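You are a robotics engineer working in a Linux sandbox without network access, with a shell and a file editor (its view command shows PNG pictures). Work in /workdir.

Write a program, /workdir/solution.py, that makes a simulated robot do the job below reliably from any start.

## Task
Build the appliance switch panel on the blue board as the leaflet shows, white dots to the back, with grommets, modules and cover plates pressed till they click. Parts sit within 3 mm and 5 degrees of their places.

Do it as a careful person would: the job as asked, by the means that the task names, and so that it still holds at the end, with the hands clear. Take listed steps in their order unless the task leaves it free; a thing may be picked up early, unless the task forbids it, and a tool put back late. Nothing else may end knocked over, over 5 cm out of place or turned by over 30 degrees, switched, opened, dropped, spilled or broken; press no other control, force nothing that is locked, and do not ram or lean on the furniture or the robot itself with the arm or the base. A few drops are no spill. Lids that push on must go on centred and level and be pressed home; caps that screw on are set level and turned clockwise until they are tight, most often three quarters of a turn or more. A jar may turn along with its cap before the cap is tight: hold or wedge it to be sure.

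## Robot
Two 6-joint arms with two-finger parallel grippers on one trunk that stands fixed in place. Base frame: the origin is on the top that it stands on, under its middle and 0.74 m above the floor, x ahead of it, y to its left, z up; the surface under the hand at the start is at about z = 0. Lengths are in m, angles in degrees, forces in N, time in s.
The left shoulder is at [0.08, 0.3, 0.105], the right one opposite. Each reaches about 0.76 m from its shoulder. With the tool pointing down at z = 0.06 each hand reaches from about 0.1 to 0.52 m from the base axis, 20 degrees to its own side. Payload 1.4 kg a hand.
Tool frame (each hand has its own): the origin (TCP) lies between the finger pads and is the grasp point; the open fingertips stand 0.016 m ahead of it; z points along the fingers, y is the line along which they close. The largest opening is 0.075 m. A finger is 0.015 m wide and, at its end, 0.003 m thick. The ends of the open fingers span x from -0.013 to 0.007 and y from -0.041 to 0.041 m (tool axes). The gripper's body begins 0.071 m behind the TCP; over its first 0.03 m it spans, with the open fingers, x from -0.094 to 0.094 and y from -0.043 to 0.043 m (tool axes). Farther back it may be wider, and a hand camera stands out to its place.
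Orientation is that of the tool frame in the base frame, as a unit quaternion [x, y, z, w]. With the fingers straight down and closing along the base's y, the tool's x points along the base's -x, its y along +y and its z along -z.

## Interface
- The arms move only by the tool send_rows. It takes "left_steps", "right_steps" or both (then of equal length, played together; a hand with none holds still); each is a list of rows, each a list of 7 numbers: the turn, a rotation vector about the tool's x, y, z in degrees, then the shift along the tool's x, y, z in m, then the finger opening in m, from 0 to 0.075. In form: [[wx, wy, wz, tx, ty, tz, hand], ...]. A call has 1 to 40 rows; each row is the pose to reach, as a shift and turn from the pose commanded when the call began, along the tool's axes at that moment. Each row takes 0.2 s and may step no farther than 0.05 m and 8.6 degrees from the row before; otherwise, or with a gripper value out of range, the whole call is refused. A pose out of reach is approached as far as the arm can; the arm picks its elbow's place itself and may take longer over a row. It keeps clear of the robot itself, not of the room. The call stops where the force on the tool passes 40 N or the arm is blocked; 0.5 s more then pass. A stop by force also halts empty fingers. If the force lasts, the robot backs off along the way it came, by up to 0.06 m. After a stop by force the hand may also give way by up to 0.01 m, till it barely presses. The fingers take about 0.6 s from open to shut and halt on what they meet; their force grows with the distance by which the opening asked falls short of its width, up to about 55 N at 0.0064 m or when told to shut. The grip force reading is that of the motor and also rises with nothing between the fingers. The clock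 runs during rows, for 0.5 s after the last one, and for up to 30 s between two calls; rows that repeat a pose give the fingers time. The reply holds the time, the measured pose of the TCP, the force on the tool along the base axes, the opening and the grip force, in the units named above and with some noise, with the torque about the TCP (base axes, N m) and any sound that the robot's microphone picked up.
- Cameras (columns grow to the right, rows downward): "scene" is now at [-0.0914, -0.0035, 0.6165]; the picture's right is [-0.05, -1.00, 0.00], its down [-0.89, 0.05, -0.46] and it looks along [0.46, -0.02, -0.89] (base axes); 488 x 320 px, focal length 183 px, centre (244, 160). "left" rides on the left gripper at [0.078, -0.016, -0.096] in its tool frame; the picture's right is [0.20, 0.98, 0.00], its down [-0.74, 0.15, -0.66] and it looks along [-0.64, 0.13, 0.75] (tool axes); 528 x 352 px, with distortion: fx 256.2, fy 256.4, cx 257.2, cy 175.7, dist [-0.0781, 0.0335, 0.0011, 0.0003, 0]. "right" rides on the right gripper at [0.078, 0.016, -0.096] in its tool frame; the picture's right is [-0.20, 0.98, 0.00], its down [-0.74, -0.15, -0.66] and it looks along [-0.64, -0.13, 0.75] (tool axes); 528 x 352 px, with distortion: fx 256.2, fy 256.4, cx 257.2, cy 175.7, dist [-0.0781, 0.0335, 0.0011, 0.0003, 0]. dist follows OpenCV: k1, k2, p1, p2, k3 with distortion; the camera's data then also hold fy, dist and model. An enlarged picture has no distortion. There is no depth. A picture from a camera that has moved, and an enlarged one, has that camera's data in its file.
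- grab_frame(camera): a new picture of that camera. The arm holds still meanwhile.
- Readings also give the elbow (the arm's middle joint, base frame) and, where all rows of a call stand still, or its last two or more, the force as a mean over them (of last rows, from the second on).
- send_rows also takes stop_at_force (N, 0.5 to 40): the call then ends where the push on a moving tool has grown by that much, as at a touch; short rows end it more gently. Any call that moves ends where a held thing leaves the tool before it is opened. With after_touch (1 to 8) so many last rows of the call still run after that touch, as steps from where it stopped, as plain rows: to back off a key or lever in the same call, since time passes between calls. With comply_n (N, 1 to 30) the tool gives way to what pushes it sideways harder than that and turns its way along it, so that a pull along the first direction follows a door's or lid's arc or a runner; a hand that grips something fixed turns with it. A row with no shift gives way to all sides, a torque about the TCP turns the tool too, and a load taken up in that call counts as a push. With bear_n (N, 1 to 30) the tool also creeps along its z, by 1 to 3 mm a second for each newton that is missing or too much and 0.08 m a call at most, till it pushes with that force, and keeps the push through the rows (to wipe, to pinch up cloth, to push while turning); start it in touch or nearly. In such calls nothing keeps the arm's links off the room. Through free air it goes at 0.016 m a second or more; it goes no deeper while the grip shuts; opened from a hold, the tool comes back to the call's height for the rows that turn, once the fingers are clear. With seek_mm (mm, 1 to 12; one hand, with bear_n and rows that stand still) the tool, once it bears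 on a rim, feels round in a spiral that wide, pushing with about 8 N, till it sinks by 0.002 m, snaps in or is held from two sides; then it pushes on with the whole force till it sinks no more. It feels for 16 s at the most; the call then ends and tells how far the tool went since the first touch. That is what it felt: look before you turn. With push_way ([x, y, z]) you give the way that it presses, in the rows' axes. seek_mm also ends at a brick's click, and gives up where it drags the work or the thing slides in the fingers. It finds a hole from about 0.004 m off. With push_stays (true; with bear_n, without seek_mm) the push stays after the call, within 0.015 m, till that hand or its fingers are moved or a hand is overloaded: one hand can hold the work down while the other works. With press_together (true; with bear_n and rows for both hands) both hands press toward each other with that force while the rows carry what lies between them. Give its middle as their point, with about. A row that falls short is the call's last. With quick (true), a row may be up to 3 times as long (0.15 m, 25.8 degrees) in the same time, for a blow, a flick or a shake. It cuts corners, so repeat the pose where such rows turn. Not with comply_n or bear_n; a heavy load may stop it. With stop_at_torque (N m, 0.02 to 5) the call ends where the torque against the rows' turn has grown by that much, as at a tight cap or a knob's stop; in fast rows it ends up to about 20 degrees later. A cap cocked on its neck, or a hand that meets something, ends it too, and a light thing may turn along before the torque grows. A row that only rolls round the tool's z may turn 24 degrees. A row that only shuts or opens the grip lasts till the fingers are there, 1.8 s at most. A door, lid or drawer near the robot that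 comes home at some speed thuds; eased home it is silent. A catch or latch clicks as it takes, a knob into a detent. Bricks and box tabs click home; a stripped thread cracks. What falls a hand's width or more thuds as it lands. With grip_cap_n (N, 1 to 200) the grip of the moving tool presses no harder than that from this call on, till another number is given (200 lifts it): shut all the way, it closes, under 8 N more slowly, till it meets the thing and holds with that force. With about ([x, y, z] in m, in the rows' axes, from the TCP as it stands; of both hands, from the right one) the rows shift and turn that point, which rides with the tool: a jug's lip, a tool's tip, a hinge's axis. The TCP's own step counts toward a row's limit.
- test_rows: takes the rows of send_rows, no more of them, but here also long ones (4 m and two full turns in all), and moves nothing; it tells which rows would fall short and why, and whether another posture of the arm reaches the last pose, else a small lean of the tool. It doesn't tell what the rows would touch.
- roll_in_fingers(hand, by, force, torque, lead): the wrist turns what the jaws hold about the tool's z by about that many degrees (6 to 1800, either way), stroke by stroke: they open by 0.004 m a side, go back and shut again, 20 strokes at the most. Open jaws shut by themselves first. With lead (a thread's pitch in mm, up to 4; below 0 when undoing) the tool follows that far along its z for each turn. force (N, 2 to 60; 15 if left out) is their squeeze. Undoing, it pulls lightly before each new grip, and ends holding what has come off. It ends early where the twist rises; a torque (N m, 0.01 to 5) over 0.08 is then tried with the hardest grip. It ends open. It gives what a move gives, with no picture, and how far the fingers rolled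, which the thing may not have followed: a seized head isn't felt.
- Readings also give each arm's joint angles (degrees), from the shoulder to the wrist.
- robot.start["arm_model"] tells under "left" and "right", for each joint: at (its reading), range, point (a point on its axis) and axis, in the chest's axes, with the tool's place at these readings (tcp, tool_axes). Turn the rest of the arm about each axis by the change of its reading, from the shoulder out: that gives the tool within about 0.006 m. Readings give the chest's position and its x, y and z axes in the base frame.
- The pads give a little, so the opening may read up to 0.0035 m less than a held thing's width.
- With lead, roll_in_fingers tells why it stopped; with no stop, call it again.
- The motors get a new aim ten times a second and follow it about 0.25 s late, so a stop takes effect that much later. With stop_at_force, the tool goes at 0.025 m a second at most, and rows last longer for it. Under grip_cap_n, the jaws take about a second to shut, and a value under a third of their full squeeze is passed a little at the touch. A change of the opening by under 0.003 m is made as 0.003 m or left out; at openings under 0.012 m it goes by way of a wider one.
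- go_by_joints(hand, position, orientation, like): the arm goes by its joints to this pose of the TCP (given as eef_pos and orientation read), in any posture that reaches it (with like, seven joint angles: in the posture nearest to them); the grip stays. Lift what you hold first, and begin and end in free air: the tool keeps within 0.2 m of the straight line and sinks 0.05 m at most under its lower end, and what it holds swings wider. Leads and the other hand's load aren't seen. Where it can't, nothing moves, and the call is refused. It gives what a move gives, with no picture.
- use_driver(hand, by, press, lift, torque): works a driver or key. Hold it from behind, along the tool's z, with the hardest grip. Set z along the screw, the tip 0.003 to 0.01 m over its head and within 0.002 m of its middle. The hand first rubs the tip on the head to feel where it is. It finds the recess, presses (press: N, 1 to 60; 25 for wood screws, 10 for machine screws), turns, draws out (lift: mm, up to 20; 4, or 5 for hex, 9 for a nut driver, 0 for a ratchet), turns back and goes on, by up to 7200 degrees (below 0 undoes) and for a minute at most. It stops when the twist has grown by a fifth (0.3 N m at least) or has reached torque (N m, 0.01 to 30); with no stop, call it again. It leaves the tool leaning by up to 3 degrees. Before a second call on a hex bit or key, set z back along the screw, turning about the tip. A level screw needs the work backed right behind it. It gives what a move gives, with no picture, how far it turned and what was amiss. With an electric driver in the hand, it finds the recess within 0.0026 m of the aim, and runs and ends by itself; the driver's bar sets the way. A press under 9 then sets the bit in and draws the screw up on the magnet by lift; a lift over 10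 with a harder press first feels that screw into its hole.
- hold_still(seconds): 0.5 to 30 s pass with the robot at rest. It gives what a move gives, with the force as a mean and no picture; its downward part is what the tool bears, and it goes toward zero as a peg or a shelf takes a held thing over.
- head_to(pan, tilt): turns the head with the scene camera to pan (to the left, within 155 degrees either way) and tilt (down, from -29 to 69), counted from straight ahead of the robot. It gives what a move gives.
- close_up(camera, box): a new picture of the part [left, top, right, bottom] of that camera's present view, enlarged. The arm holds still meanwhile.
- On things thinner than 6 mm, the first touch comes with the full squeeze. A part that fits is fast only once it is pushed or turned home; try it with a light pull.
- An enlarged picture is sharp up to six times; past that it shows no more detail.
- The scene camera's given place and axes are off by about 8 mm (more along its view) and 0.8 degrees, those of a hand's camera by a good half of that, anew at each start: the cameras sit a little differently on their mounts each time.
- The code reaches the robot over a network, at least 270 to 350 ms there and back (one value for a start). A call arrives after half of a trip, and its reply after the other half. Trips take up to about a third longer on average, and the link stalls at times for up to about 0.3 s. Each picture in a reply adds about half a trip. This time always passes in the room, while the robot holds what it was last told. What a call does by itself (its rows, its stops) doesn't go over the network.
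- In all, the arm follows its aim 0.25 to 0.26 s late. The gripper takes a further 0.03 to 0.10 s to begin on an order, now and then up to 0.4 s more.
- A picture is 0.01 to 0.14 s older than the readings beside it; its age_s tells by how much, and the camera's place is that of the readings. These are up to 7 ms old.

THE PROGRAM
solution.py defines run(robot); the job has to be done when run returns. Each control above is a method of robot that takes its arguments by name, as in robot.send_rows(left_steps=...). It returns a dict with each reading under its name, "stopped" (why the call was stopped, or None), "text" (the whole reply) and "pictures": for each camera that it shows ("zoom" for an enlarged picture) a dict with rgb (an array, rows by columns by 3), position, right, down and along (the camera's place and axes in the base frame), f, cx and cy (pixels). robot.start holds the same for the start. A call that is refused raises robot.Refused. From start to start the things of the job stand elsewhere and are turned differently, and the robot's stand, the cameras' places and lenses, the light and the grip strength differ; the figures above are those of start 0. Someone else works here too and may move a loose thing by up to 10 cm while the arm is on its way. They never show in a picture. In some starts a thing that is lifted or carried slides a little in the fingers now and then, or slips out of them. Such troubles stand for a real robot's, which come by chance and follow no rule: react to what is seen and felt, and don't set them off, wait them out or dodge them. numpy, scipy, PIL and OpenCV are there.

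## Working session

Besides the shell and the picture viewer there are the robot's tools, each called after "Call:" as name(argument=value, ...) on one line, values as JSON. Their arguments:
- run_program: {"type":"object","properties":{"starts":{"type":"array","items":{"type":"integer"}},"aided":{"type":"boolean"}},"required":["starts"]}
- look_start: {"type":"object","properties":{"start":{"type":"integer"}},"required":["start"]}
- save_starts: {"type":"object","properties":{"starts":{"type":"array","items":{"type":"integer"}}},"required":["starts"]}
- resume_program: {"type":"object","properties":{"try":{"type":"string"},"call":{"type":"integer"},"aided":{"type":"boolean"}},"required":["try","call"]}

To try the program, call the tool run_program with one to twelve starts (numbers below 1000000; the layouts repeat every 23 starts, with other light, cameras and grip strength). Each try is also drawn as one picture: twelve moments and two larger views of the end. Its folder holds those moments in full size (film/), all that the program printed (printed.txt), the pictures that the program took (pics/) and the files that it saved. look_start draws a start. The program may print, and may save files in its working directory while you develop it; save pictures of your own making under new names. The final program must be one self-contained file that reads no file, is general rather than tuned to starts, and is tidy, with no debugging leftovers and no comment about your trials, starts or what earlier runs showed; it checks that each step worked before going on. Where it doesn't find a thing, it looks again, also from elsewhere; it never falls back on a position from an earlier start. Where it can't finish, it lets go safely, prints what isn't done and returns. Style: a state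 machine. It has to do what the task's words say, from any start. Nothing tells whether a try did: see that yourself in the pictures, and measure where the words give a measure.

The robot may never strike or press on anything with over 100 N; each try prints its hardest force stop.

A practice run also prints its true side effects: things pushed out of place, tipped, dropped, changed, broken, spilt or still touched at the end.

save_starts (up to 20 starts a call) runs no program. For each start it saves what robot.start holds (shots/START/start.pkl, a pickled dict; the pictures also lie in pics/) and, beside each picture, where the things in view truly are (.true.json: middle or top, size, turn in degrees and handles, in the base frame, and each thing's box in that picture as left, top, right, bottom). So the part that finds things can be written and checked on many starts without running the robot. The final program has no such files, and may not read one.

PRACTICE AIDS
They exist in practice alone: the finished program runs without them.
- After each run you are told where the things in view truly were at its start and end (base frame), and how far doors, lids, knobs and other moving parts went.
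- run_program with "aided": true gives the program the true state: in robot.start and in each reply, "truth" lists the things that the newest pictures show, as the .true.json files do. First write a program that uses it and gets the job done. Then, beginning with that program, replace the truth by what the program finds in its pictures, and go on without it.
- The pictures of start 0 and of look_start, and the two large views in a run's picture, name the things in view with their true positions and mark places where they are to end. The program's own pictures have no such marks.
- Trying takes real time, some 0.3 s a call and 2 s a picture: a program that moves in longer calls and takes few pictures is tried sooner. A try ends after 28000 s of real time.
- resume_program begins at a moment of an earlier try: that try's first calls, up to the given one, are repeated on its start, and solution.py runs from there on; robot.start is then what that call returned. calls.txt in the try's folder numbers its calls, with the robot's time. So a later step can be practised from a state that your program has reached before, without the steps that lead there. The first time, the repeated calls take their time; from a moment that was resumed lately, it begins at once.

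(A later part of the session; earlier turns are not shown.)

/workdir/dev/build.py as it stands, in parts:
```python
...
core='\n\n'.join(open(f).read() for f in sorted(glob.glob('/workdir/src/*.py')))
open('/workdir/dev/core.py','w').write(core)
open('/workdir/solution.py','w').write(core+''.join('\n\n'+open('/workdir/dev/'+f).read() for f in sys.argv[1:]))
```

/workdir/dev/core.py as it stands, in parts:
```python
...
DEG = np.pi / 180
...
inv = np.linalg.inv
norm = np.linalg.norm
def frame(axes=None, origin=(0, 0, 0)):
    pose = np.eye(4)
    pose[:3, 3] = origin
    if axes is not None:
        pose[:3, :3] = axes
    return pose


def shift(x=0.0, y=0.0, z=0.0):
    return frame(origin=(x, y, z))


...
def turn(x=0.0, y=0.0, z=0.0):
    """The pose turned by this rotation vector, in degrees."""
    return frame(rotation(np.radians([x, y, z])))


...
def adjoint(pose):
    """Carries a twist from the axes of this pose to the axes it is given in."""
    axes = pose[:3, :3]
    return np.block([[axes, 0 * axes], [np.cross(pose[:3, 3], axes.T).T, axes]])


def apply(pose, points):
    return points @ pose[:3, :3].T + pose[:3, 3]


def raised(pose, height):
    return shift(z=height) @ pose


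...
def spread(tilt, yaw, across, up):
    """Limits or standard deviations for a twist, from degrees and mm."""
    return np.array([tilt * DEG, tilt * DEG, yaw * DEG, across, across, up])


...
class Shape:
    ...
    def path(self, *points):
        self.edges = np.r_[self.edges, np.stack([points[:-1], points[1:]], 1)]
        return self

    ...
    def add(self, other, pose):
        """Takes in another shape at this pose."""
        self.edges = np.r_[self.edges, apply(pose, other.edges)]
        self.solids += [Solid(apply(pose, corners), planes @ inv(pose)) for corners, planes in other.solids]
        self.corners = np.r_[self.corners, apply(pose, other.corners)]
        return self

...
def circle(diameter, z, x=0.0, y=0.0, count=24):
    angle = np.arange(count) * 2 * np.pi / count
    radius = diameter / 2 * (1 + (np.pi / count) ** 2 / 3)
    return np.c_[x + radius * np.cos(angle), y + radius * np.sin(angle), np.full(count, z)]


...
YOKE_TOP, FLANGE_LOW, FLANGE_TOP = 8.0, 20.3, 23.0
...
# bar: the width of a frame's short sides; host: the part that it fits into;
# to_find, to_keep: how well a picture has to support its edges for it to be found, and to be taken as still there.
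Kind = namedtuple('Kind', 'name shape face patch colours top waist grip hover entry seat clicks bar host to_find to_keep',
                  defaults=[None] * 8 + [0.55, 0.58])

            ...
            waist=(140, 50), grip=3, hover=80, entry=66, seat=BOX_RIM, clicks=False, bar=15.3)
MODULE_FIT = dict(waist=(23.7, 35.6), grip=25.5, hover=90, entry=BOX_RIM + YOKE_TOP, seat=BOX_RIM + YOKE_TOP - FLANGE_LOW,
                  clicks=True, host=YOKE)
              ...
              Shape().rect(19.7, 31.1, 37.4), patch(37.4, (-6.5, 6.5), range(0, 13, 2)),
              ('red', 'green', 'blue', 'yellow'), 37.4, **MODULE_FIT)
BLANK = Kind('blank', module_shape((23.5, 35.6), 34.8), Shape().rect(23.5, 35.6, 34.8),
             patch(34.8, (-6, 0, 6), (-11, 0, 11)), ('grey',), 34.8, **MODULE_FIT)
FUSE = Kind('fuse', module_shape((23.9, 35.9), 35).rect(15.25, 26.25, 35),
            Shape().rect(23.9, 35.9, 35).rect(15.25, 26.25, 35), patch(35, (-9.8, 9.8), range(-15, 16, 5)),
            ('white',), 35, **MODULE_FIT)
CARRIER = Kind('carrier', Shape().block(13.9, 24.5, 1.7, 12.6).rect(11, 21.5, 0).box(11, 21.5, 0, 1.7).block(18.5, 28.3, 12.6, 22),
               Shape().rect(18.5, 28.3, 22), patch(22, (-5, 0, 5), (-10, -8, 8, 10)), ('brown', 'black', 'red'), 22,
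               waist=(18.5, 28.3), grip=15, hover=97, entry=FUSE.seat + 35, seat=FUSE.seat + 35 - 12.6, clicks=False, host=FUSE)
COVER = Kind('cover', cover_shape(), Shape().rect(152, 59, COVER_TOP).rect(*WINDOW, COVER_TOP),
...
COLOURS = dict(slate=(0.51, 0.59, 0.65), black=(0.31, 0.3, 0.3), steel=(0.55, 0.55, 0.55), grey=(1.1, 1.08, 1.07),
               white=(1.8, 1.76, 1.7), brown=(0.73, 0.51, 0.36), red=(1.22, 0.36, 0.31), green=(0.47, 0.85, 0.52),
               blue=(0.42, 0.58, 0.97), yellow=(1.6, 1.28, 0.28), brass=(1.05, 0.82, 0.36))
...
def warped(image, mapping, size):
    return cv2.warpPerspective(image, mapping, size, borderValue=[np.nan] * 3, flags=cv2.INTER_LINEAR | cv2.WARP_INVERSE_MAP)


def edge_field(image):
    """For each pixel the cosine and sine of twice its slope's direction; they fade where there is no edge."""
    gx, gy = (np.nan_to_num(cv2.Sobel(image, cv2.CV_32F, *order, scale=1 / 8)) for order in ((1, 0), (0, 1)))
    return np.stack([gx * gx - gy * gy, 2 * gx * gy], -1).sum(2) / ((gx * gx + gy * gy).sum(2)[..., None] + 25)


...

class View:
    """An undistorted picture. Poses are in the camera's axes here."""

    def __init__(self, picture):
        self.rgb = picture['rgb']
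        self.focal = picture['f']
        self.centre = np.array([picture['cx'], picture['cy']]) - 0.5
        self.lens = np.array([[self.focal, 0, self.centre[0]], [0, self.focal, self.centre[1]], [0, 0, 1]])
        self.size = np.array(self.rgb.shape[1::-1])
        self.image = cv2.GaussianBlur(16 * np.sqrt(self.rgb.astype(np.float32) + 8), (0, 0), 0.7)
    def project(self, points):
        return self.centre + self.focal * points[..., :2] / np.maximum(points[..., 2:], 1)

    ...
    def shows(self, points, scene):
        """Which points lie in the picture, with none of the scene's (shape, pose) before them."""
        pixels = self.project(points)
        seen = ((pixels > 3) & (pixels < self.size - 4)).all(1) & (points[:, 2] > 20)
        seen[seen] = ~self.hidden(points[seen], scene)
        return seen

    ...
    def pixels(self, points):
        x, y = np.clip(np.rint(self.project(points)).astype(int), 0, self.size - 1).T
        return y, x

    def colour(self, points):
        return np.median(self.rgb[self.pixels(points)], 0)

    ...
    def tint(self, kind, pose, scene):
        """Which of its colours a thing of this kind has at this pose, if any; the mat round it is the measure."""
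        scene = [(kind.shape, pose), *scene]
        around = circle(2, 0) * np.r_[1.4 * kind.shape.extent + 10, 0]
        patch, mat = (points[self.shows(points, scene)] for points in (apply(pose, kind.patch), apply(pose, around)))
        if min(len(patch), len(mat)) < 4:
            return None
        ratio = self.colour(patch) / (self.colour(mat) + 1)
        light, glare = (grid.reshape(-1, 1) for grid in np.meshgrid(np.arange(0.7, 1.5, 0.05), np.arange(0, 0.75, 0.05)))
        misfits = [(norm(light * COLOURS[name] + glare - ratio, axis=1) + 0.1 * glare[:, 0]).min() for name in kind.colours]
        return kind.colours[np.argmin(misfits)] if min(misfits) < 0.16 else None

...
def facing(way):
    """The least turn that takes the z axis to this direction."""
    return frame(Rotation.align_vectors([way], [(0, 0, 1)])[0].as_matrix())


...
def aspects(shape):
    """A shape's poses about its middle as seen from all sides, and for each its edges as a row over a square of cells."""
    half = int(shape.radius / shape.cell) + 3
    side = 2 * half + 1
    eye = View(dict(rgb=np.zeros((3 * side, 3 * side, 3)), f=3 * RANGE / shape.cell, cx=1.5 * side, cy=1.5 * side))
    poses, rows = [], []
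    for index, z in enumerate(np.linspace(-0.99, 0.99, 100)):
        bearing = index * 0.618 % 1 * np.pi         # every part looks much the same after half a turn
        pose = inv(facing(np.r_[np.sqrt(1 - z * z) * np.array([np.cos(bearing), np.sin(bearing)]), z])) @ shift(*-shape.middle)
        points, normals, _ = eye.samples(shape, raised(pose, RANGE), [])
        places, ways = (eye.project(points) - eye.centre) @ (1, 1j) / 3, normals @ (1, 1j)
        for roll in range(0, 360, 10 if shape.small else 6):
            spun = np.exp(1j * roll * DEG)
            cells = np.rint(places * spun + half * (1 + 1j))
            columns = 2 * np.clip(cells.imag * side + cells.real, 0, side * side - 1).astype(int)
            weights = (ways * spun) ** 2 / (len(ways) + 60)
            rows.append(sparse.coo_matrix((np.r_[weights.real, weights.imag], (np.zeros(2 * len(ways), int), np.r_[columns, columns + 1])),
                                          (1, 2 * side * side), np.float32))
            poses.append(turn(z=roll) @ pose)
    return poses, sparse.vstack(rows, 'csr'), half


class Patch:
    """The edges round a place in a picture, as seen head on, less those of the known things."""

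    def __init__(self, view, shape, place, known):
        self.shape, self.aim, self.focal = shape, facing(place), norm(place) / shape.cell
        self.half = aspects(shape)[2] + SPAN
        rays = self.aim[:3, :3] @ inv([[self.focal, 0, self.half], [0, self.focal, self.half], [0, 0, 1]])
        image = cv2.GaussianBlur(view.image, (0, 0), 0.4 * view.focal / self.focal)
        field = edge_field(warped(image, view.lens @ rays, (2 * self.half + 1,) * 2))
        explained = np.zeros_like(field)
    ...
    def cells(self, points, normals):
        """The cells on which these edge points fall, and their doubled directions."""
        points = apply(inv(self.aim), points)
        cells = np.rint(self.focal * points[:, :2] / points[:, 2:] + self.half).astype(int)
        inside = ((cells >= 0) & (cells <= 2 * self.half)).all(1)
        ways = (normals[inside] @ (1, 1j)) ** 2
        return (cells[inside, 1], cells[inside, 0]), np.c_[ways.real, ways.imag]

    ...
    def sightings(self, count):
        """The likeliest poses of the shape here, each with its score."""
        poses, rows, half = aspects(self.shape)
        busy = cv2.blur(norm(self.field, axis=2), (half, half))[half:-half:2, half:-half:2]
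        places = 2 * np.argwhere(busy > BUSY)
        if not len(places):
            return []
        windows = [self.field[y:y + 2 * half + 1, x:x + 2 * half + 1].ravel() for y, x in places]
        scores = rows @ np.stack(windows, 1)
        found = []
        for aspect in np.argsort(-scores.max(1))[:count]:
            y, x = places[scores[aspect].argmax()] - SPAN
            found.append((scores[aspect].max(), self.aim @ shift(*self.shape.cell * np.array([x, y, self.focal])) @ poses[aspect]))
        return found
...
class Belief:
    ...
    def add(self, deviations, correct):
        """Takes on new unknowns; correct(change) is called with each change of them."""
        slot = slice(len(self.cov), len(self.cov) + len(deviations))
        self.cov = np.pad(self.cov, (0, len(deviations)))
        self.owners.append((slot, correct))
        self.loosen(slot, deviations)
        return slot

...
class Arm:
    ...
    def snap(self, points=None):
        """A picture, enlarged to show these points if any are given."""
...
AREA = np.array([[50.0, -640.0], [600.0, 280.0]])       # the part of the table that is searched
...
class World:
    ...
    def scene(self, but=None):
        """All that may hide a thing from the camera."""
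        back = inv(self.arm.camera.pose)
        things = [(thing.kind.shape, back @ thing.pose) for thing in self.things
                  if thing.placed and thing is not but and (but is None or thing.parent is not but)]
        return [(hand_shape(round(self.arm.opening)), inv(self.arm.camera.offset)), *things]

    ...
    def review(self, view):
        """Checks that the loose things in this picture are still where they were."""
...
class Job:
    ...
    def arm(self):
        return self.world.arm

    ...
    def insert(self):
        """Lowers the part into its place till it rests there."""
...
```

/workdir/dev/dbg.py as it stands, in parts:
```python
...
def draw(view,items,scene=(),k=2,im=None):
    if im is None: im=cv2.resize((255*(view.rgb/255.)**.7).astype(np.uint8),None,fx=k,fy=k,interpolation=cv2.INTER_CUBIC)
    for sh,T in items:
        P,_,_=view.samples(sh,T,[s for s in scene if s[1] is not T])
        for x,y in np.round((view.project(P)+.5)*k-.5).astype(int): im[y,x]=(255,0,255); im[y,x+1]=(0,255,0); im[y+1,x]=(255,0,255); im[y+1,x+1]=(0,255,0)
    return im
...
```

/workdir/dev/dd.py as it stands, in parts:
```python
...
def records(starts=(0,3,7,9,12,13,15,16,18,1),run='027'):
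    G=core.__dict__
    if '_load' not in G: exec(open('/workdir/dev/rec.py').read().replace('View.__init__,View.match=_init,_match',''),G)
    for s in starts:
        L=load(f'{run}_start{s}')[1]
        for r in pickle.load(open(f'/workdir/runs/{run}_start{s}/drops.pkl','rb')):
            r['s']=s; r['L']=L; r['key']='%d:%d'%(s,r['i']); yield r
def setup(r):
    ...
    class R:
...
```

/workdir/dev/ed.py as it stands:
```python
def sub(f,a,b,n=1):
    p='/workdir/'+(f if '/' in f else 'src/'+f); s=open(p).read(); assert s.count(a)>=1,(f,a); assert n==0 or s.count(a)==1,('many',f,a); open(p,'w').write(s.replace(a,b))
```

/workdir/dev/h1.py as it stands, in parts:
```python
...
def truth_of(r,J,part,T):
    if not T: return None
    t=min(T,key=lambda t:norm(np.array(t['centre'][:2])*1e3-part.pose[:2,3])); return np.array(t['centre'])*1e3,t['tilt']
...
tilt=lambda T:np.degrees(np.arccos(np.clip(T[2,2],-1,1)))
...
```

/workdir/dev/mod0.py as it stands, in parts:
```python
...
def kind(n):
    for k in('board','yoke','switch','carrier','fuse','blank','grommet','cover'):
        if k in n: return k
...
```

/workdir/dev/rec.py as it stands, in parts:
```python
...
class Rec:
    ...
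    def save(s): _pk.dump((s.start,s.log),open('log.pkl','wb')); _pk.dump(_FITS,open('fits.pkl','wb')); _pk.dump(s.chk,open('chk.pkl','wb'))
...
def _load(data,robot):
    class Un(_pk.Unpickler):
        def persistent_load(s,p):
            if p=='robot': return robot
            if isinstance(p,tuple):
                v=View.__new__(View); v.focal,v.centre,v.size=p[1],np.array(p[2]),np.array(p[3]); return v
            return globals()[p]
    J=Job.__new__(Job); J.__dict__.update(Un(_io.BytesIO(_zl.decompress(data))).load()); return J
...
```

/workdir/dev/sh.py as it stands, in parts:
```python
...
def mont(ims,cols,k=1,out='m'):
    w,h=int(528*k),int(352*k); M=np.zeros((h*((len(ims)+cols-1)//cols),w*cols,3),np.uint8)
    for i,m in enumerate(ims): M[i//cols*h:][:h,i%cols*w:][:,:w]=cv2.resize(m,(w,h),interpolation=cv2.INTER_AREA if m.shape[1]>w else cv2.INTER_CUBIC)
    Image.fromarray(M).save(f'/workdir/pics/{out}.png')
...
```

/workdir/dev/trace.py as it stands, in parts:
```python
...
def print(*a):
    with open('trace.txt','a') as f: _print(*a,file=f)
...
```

```bash
cd /workdir && cat > src/35_fallen.py <<'E'
# ---------------------------------------------------------------- vision for fallen parts

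SPAN = 20           # how many cells round a place a fallen part is looked for
RANGE = 280.0       # the usual distance from the camera


def facing(way):
    """The least turn that takes the z axis to this direction."""
    return frame(Rotation.align_vectors([way], [(0, 0, 1)])[0].as_matrix())


@cache
def aspects(shape):
    """A shape's poses about its middle as seen from all sides, and for each its edges as a row over a square of cells."""
    half = int(shape.radius / shape.cell) + 3
    side = 2 * half + 1
    eye = View(dict(rgb=np.zeros((3 * side, 3 * side, 3)), f=3 * RANGE / shape.cell, cx=1.5 * side, cy=1.5 * side))
    poses, rows = [], []
    for index, z in enumerate(np.linspace(-0.99, 0.99, 120)):
        bearing = index * 0.618 % 1 * np.pi         # every part looks much the same after half a turn
        pose = inv(facing(np.r_[np.sqrt(1 - z * z) * np.array([np.cos(bearing), np.sin(bearing)]), z])) @ shift(*-shape.middle)
        points, normals, _ = eye.samples(shape, raised(pose, RANGE), [])
        some = slice(None, None, len(points) // 150 + 1)
        places, ways = (eye.project(points[some]) - eye.centre) @ (1, 1j) / 3, normals[some] @ (1, 1j)
        for roll in range(0, 360, 10 if shape.small else 5):
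            spun = np.exp(1j * roll * DEG)
            cells = np.rint(places * spun + half * (1 + 1j))
            columns = 2 * np.clip(cells.imag * side + cells.real, 0, side * side - 1).astype(int)
            weights = (ways * spun) ** 2 * some.step / (len(points) + 60)
            rows.append(sparse.csr_matrix((np.r_[weights.real, weights.imag], np.r_[columns, columns + 1], [0, 2 * len(ways)]),
                                          (1, 2 * side * side), np.float32))
            poses.append(turn(z=roll) @ pose)
    return poses, sparse.vstack(rows, 'csr'), half


@cache
def skin(shape):
    """Points all over a shape's faces, and the faces' normals."""
    random, rows = np.random.default_rng(0), []
    for corners, _ in shape.solids:
        hull = ConvexHull(corners)
        for triangle, plane in zip(corners[hull.simplices], hull.equations):
            count = random.poisson(norm(np.cross(*triangle[1:] - triangle[0])) / (3 * shape.cell) ** 2)
            rows += [np.r_[point, plane[:3]] for point in random.dirichlet((1, 1, 1), count) @ triangle]
    return np.hsplit(np.array(rows), 2)


class Patch:
    """The edges round a place in a picture, as seen head on, less those of the known things."""

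    def __init__(self, view, shape, place, known):
        self.shape, self.aim, self.focal = shape, facing(place), norm(place) / shape.cell
        self.half = aspects(shape)[2] + SPAN
        rays = self.aim[:3, :3] @ inv([[self.focal, 0, self.half], [0, self.focal, self.half], [0, 0, 1]])
        image = cv2.GaussianBlur(view.image, (0, 0), 0.4 * view.focal / self.focal)
        field = edge_field(warped(image, view.lens @ rays, (2 * self.half + 1,) * 2))
        explained = np.zeros_like(field)
        np.add.at(explained, *self.cells(*known))
        explained = 12 * cv2.GaussianBlur(explained, (0, 0), 1.2)
        field *= 1 - np.clip((field * explained).sum(2) / (norm(field, axis=2) + 1e-6), 0, 1)[..., None]
        self.field = cv2.GaussianBlur(field, (0, 0), 0.8)

    def cells(self, points, normals):
        """The cells on which these edge points fall, and their doubled directions."""
        points = apply(inv(self.aim), points)
        cells = np.rint(self.focal * points[:, :2] / points[:, 2:] + self.half).astype(int)
        inside = ((cells >= 0) & (cells <= 2 * self.half)).all(1)
        ways = (normals[inside] @ (1, 1j)) ** 2
        return (cells[inside, 1], cells[inside, 0]), np.c_[ways.real, ways.imag]

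    def score(self, points, normals):
        cells, ways = self.cells(points, normals)
        return (self.field[cells] * ways).sum() / max(len(points), 1)

    def sightings(self, count):
        """The likeliest poses of the shape here, each with its score."""
        poses, rows, half = aspects(self.shape)
        busy = cv2.blur(norm(self.field, axis=2), (half, half))[half:-half:2, half:-half:2]
        places = 2 * np.argwhere(busy > BUSY)
        if not len(places):
            return []
        windows = [self.field[y:y + 2 * half + 1, x:x + 2 * half + 1].ravel() for y, x in places]
        scores = rows @ np.stack(windows, 1)
        found = []
        for aspect in np.argsort(-scores.max(1))[:count]:
            y, x = places[scores[aspect].argmax()] - SPAN
            found.append((scores[aspect].max(), self.aim @ shift(*self.shape.cell * np.array([x, y, self.focal])) @ poses[aspect]))
        return found


Lead = namedtuple('Lead', 'score pose match')
BUSY = 0.12


class Hunt:
    """The search for a fallen part, which may lie anywhere and any way up, from where the arm stands."""

    def __init__(self, world, part):
        self.arm, self.part, self.shape = world.arm, part, part.kind.shape
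        self.view = self.arm.snap()
        world.review(self.view)
        self.scene, self.camera = world.scene(), self.arm.camera.pose
        step = 2 * SPAN * self.shape.cell
        spots = [(x, y, 0) for x in np.arange(*AREA[:, 0], 25) for y in np.arange(*AREA[:, 1], 25)]
        spots = apply(inv(self.camera), np.array(spots))
        self.mat = self.view.colour(spots[self.view.shows(spots, self.scene)])
        places = [(x, y, 15) for x in np.arange(*AREA[:, 0] + step / 2, step) for y in np.arange(*AREA[:, 1] + step / 2, step)]
        if world.board.found:
            over = [(x, y, z) for x in (-100, -50, 0, 50, 100) for y in (-100, -50, 0, 50, 100) for z in (42, 72)]
            places += list(apply(world.board.pose, np.array(over)))[::1 if self.shape.small else 3]
        places = apply(inv(self.camera), np.array(places))
        large = [(shape, pose) for shape, pose in self.scene[1:] if not shape.small]
        self.places = places[self.view.shows(places, large) & (norm(places, axis=1) < 1.6 * RANGE)]

    def known(self, view):
        """The edge points of the known things, and their normals."""
        samples = [view.samples(*item, [other for other in self.scene if other is not item])[:2] for item in self.scene]
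        return [np.concatenate(column) for column in zip(*samples)]

    def likeness(self, pose):
        """How well the colours in the picture suit the part at this pose, from 0 to 1."""
        points, normals = skin(self.shape)
        tops, names = zip(*self.part.kind.coats, (np.inf, self.part.colour))
        colours = np.array([COLOURS[name] for name in names])[np.searchsorted(tops, points[:, 2] - 0.01 * normals[:, 2])]
        points, normals = apply(pose, points), normals @ pose[:3, :3].T
        seen = self.view.shows(points, [(self.shape, pose), *self.scene]) & ((normals * points).sum(1) < -0.25 * norm(points, axis=1))
        light = 0.45 + 0.35 * (normals[seen] @ self.camera[2, :3]).clip(0)
        ratios = self.view.rgb[self.view.pixels(points[seen])] / self.mat / light[:, None]
        return (1 - misfit(ratios, colours[seen]) / 0.25).clip(0).sum() / (seen.sum() + 2)

    def rough(self):
        """The likeliest places, each with its score."""
        known, found = self.known(self.view), []
        for place in self.places:
            sightings = Patch(self.view, self.shape, place, known).sightings(8)
            found += [(score + 0.4 * self.likeness(pose), apply(pose, self.shape.middle)) for score, pose in sightings]
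        best = []
        for score, place in sorted(found, key=lambda pair: -pair[0]):
            if all(norm(np.cross(place, other)) / norm(other) > 15 * self.shape.cell for _, other in best):
                best.append((score, place))
        return best

    def close(self, place, hints=()):
        """The leads that an enlarged picture of this place gives."""
        view = self.arm.snap(apply(self.camera @ shift(*place), circle(2.6 * self.shape.radius, 0)))
        patch = Patch(view, self.shape, place, self.known(view))
        sightings = sorted(patch.sightings(80), key=lambda pair: -pair[0] - 0.4 * self.likeness(pair[1]))
        leads = []
        for pose in [pose for _, pose in sightings[:16]] + [inv(self.camera) @ hint for hint in hints]:
            cov, eye = np.diag(spread(6, 6, 1.2 * self.shape.cell, 1.2 * self.shape.cell) ** 2), inv(pose)[:3, 3] - self.shape.middle
            cov[3:, 3:] += np.outer(eye, eye) * 0.04 ** 2
            about = adjoint(shift(*self.shape.middle))
            match = view.match(self.shape, pose, about @ cov @ about.T, self.scene)
            parts = match.support, patch.score(*view.samples(self.shape, match.pose, self.scene)[:2]), self.likeness(match.pose), match.share
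            leads.append(Lead(sum(parts[:3]), self.camera @ match.pose, (match, parts, view)))
        return leads
E
cat > /tmp/e.py <<'E'
import sys; sys.path.insert(0,'/workdir/dev')
from ed import sub
sub('30_vision.py','''        light, glare = (grid.reshape(-1, 1) for grid in np.meshgrid(np.arange(0.7, 1.5, 0.05), np.arange(0, 0.75, 0.05)))
        misfits = [(norm(light * COLOURS[name] + glare - ratio, axis=1) + 0.1 * glare[:, 0]).min() for name in kind.colours]
''','''        misfits = misfit(ratio, np.array([COLOURS[name] for name in kind.colours]))
''')
sub('30_vision.py','''class View:
''','''def misfit(seen, colours):
    """How far what is seen is from each of these colours, in the light and with the glare that suit best."""
    light = np.arange(0.7, 1.5, 0.05).reshape(-1, 1, 1)
    rest = seen - light * colours
    glare = rest.mean(2, keepdims=True).clip(0, 0.7)
    return (norm(rest - glare, axis=2) + 0.1 * glare[..., 0]).min(0)


class View:
''')
sub('25_parts.py',"bar host to_find to_keep',\n                  defaults=[None] * 8 + [0.55, 0.58])","bar host coats to_find to_keep',\n                  defaults=[None] * 8 + [(), 0.55, 0.58])")
sub('25_parts.py',"# to_find, to_keep","# coats: other colours than its own, each with the height that it reaches to;\n# to_find, to_keep")
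sub('25_parts.py',"37.4, **MODULE_FIT)","37.4, coats=(MODULE_BODY, (30.4, 'white')), **MODULE_FIT)")
sub('25_parts.py',"34.8, **MODULE_FIT)","34.8, coats=(MODULE_BODY,), **MODULE_FIT)")
sub('25_parts.py',"35, **MODULE_FIT)","35, coats=(MODULE_BODY,), **MODULE_FIT)")
sub('25_parts.py',"MODULE_FIT = ","MODULE_BODY = (FLANGE_LOW, 'steel')\nMODULE_FIT = ")
sub('25_parts.py',"clicks=False, host=FUSE)","clicks=False, host=FUSE,\n               coats=((12.6, 'brass'),))")
E
python3 /tmp/e.py; python3 dev/build.py rec.py opt.py trace.py; cd dev; cat > h3.py <<'E'
from h1 import *
import core
sel=sys.argv[1]; views=sys.argv[2]; ims=[]
for n,r in enumerate(records()):
    if str(r['what'][1]) not in views: continue
    J=core._load(r['job'],None); sh=J.world.things[r['what'][0]].kind.shape
    if sel in 'sf' and sh.small!=(sel=='s') or sel not in 'sf' and r['key'] not in sel.split(','): continue
    if len(sys.argv)>3 and n//3%2!=int(sys.argv[3]): continue
    J,part,T,P=setup(r); tr=truth_of(r,J,part,T); W=J.world; a=J.arm
    t0=time.time(); H=Hunt(W,part); R=H.rough(); t1=time.time(); C=H.camera
    Ls=[max(H.close(p),key=lambda l:l.score,default=None) for s,p in R[:3]]; d=lambda p:'%.0f'%norm(p-tr[0]) if tr else '?'
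    o=' '.join('%.2f/%s'%(s,d(apply(C,p))) for s,p in R[:3]); Ls=sorted([l for l in Ls if l],key=lambda l:-l.score)
    if not Ls: print(r['key'],part,'none'); continue
    l=Ls[0]
    print(r['key'],part.kind.name,tr and tr[1],o,'| %.2f'%l.score,np.array(l.match[1]),'d%s t%.0f'%(d(apply(l.pose,sh.middle)),tilt(l.pose)),'|',' '.join('%.2f/%s'%(l.score,d(apply(l.pose,sh.middle))) for l in Ls[1:]),'%.0f+%.0fs'%(t1-t0,time.time()-t1),flush=True)
    im=draw(l.match[2],[(sh,l.match[0].pose)],H.scene,k=1); cv2.putText(im,r['key']+' '+part.kind.name,(4,30),0,1,(255,0,255),2); ims.append(im)
mont(ims,6,.55,'m'+(sys.argv[3] if len(sys.argv)>3 else ''))
E
export OMP_NUM_THREADS=1; python3 h3.py f 0 > /tmp/f0 2>&1 & timeout 560 python3 h3.py s 0 0; wait; cat /tmp/f0
```

```text
3:395 switch 0 0.60/35 0.59/117 0.58/223 | 1.66 [0.56 0.53 0.57 0.97] d34 t26 | 1.46/119 1.08/229 15+6s
3:552 switch 86 0.73/6 0.63/384 0.60/106 | 2.05 [0.69 0.65 0.71 1.  ] d6 t86 | 1.55/114 1.37/402 8+5s
7:212 switch 86 0.72/22 0.56/221 0.55/137 | 1.85 [0.73 0.58 0.55 1.  ] d4 t90 | 1.51/136 0.93/224 13+6s
7:363 carrier 106 0.64/151 0.62/305 0.58/140 | 2.05 [0.67 0.58 0.79 1.  ] d142 t52 | 1.89/302 1.53/141 11+4s
9:266 switch 0 0.65/18 0.59/268 0.58/163 | 2.00 [0.8  0.53 0.67 1.  ] d13 t1 | 1.23/156 1.15/263 11+6s
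9:423 switch 78 0.71/27 0.60/53 0.60/247 | 2.04 [0.77 0.6  0.67 1.  ] d14 t78 | 1.72/53 1.35/243 7+5s
12:268 grommet 71 0.76/273 0.74/125 0.73/118 | 2.22 [0.62 0.77 0.83 0.51] d131 t111 | 2.16/131 2.12/268 8+3s
12:420 fuse None 0.68/? 0.62/? 0.62/? | 1.58 [0.44 0.5  0.63 0.5 ] d? t34 | 1.40/? 0.83/? 14+4s
13:199 switch 0 0.61/40 0.58/165 0.57/193 | 1.83 [0.65 0.56 0.61 0.78] d24 t20 | 1.55/192 0.80/166 11+5s
15:366 blank 33 0.74/326 0.72/68 0.69/238 | 1.74 [0.46 0.43 0.85 0.11] d66 t45 | 1.55/327 0.87/237 10+5s
15:519 carrier 83 0.66/112 0.65/271 0.62/257 | 2.01 [0.67 0.75 0.6  0.78] d110 t47 | 1.74/242 1.70/271 8+4s
16:373 switch 78 0.73/9 0.61/181 0.61/194 | 2.13 [0.78 0.63 0.72 1.  ] d3 t79 | 1.56/172 1.25/213 10+6s
18:519 fuse 180 0.69/14 0.56/252 0.56/276 | 2.07 [0.76 0.53 0.78 1.  ] d11 t179 | 1.46/253 0.64/260 9+5s
18:678 carrier 81 0.60/57 0.52/42 0.50/317 | 1.78 [0.82 0.51 0.45 0.85] d60 t178 | 1.76/330 1.56/32 9+5s
1:572 carrier 180 0.58/16 0.54/253 0.32/211 | 1.85 [0.75 0.55 0.56 1.  ] d5 t177 | 1.60/255 1.10/218 8+4s
1:730 carrier None 0.64/? 0.56/? 0.51/? | 2.06 [0.82 0.64 0.6  1.  ] d? t1 | 1.64/? 1.36/? 8+4s
0:561 yoke 1 0.81/156 0.80/252 0.75/56 | 1.88 [0.85 0.42 0.61 0.53] d62 t101 | 1.85/136 1.82/283 10+5s
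3:155 yoke 0 0.79/139 0.77/218 0.71/47 | 1.93 [0.44 0.6  0.88 0.51] d123 t73 | 1.61/106 0.94/222 8+6s
3:234 yoke 30 0.83/324 0.82/30 0.74/247 | 2.04 [0.61 0.63 0.79 1.  ] d317 t119 | 2.03/34 1.54/232 11+6s
3:471 cover 90 0.60/135 0.55/251 0.45/222 | 2.28 [0.85 0.61 0.82 0.3 ] d119 t93 | 0.16/228 0.00/255 11+4s
13:366 cover None 0.75/? 0.51/? 0.46/? | 2.04 [0.85 0.68 0.51 0.91] d? t179 | 1.63/? 0.00/? 7+5s
15:672 cover 180 0.81/44 0.54/252 0.44/297 | 2.01 [0.75 0.83 0.43 1.  ] d64 t132 | 0.30/268 0.00/242 8+4s
15:832 cover 166 0.75/78 0.49/262 0.48/266 | 1.94 [0.74 0.77 0.42 1.  ] d80 t129 | 0.05/292 0.00/257 7+4s
16:144 yoke 24 0.79/126 0.67/195 0.66/211 | 2.16 [0.88 0.74 0.54 0.83] d181 t104 | 1.91/130 1.52/208 9+6s
16:223 yoke 28 0.80/39 0.77/63 0.75/116 | 2.08 [0.69 0.51 0.89 0.84] d69 t70 | 2.04/57 1.96/91 10+6s
16:532 cover 180 0.76/12 0.64/138 0.52/202 | 2.03 [0.8  0.7  0.54 0.97] d5 t179 | 0.42/134 0.00/186 7+4s
18:839 cover 22 0.73/46 0.58/269 0.51/116 | 1.71 [0.46 0.68 0.57 0.97] d52 t110 | 1.12/137 0.00/269 6+4s
1:807 cover None 0.72/? 0.56/? 0.52/? | 1.80 [0.73 0.64 0.42 1.  ] d? t155 | 1.72/? 0.00/? 8+5s
1:887 cover None 0.75/? 0.51/? 0.49/? | 2.11 [0.62 0.69 0.8  1.  ] d? t120 | 1.22/? 0.00/? 7+5s
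```

```bash
cd /workdir/pics && python3 -c "
from PIL import Image
a,b=Image.open('m0.png'),Image.open('m.png'); c=Image.new('RGB',(a.width,a.height+b.height)); c.paste(a,(0,0)); c.paste(b,(0,a.height)); c.save('m2.png')"
```

```text
(no output)
```

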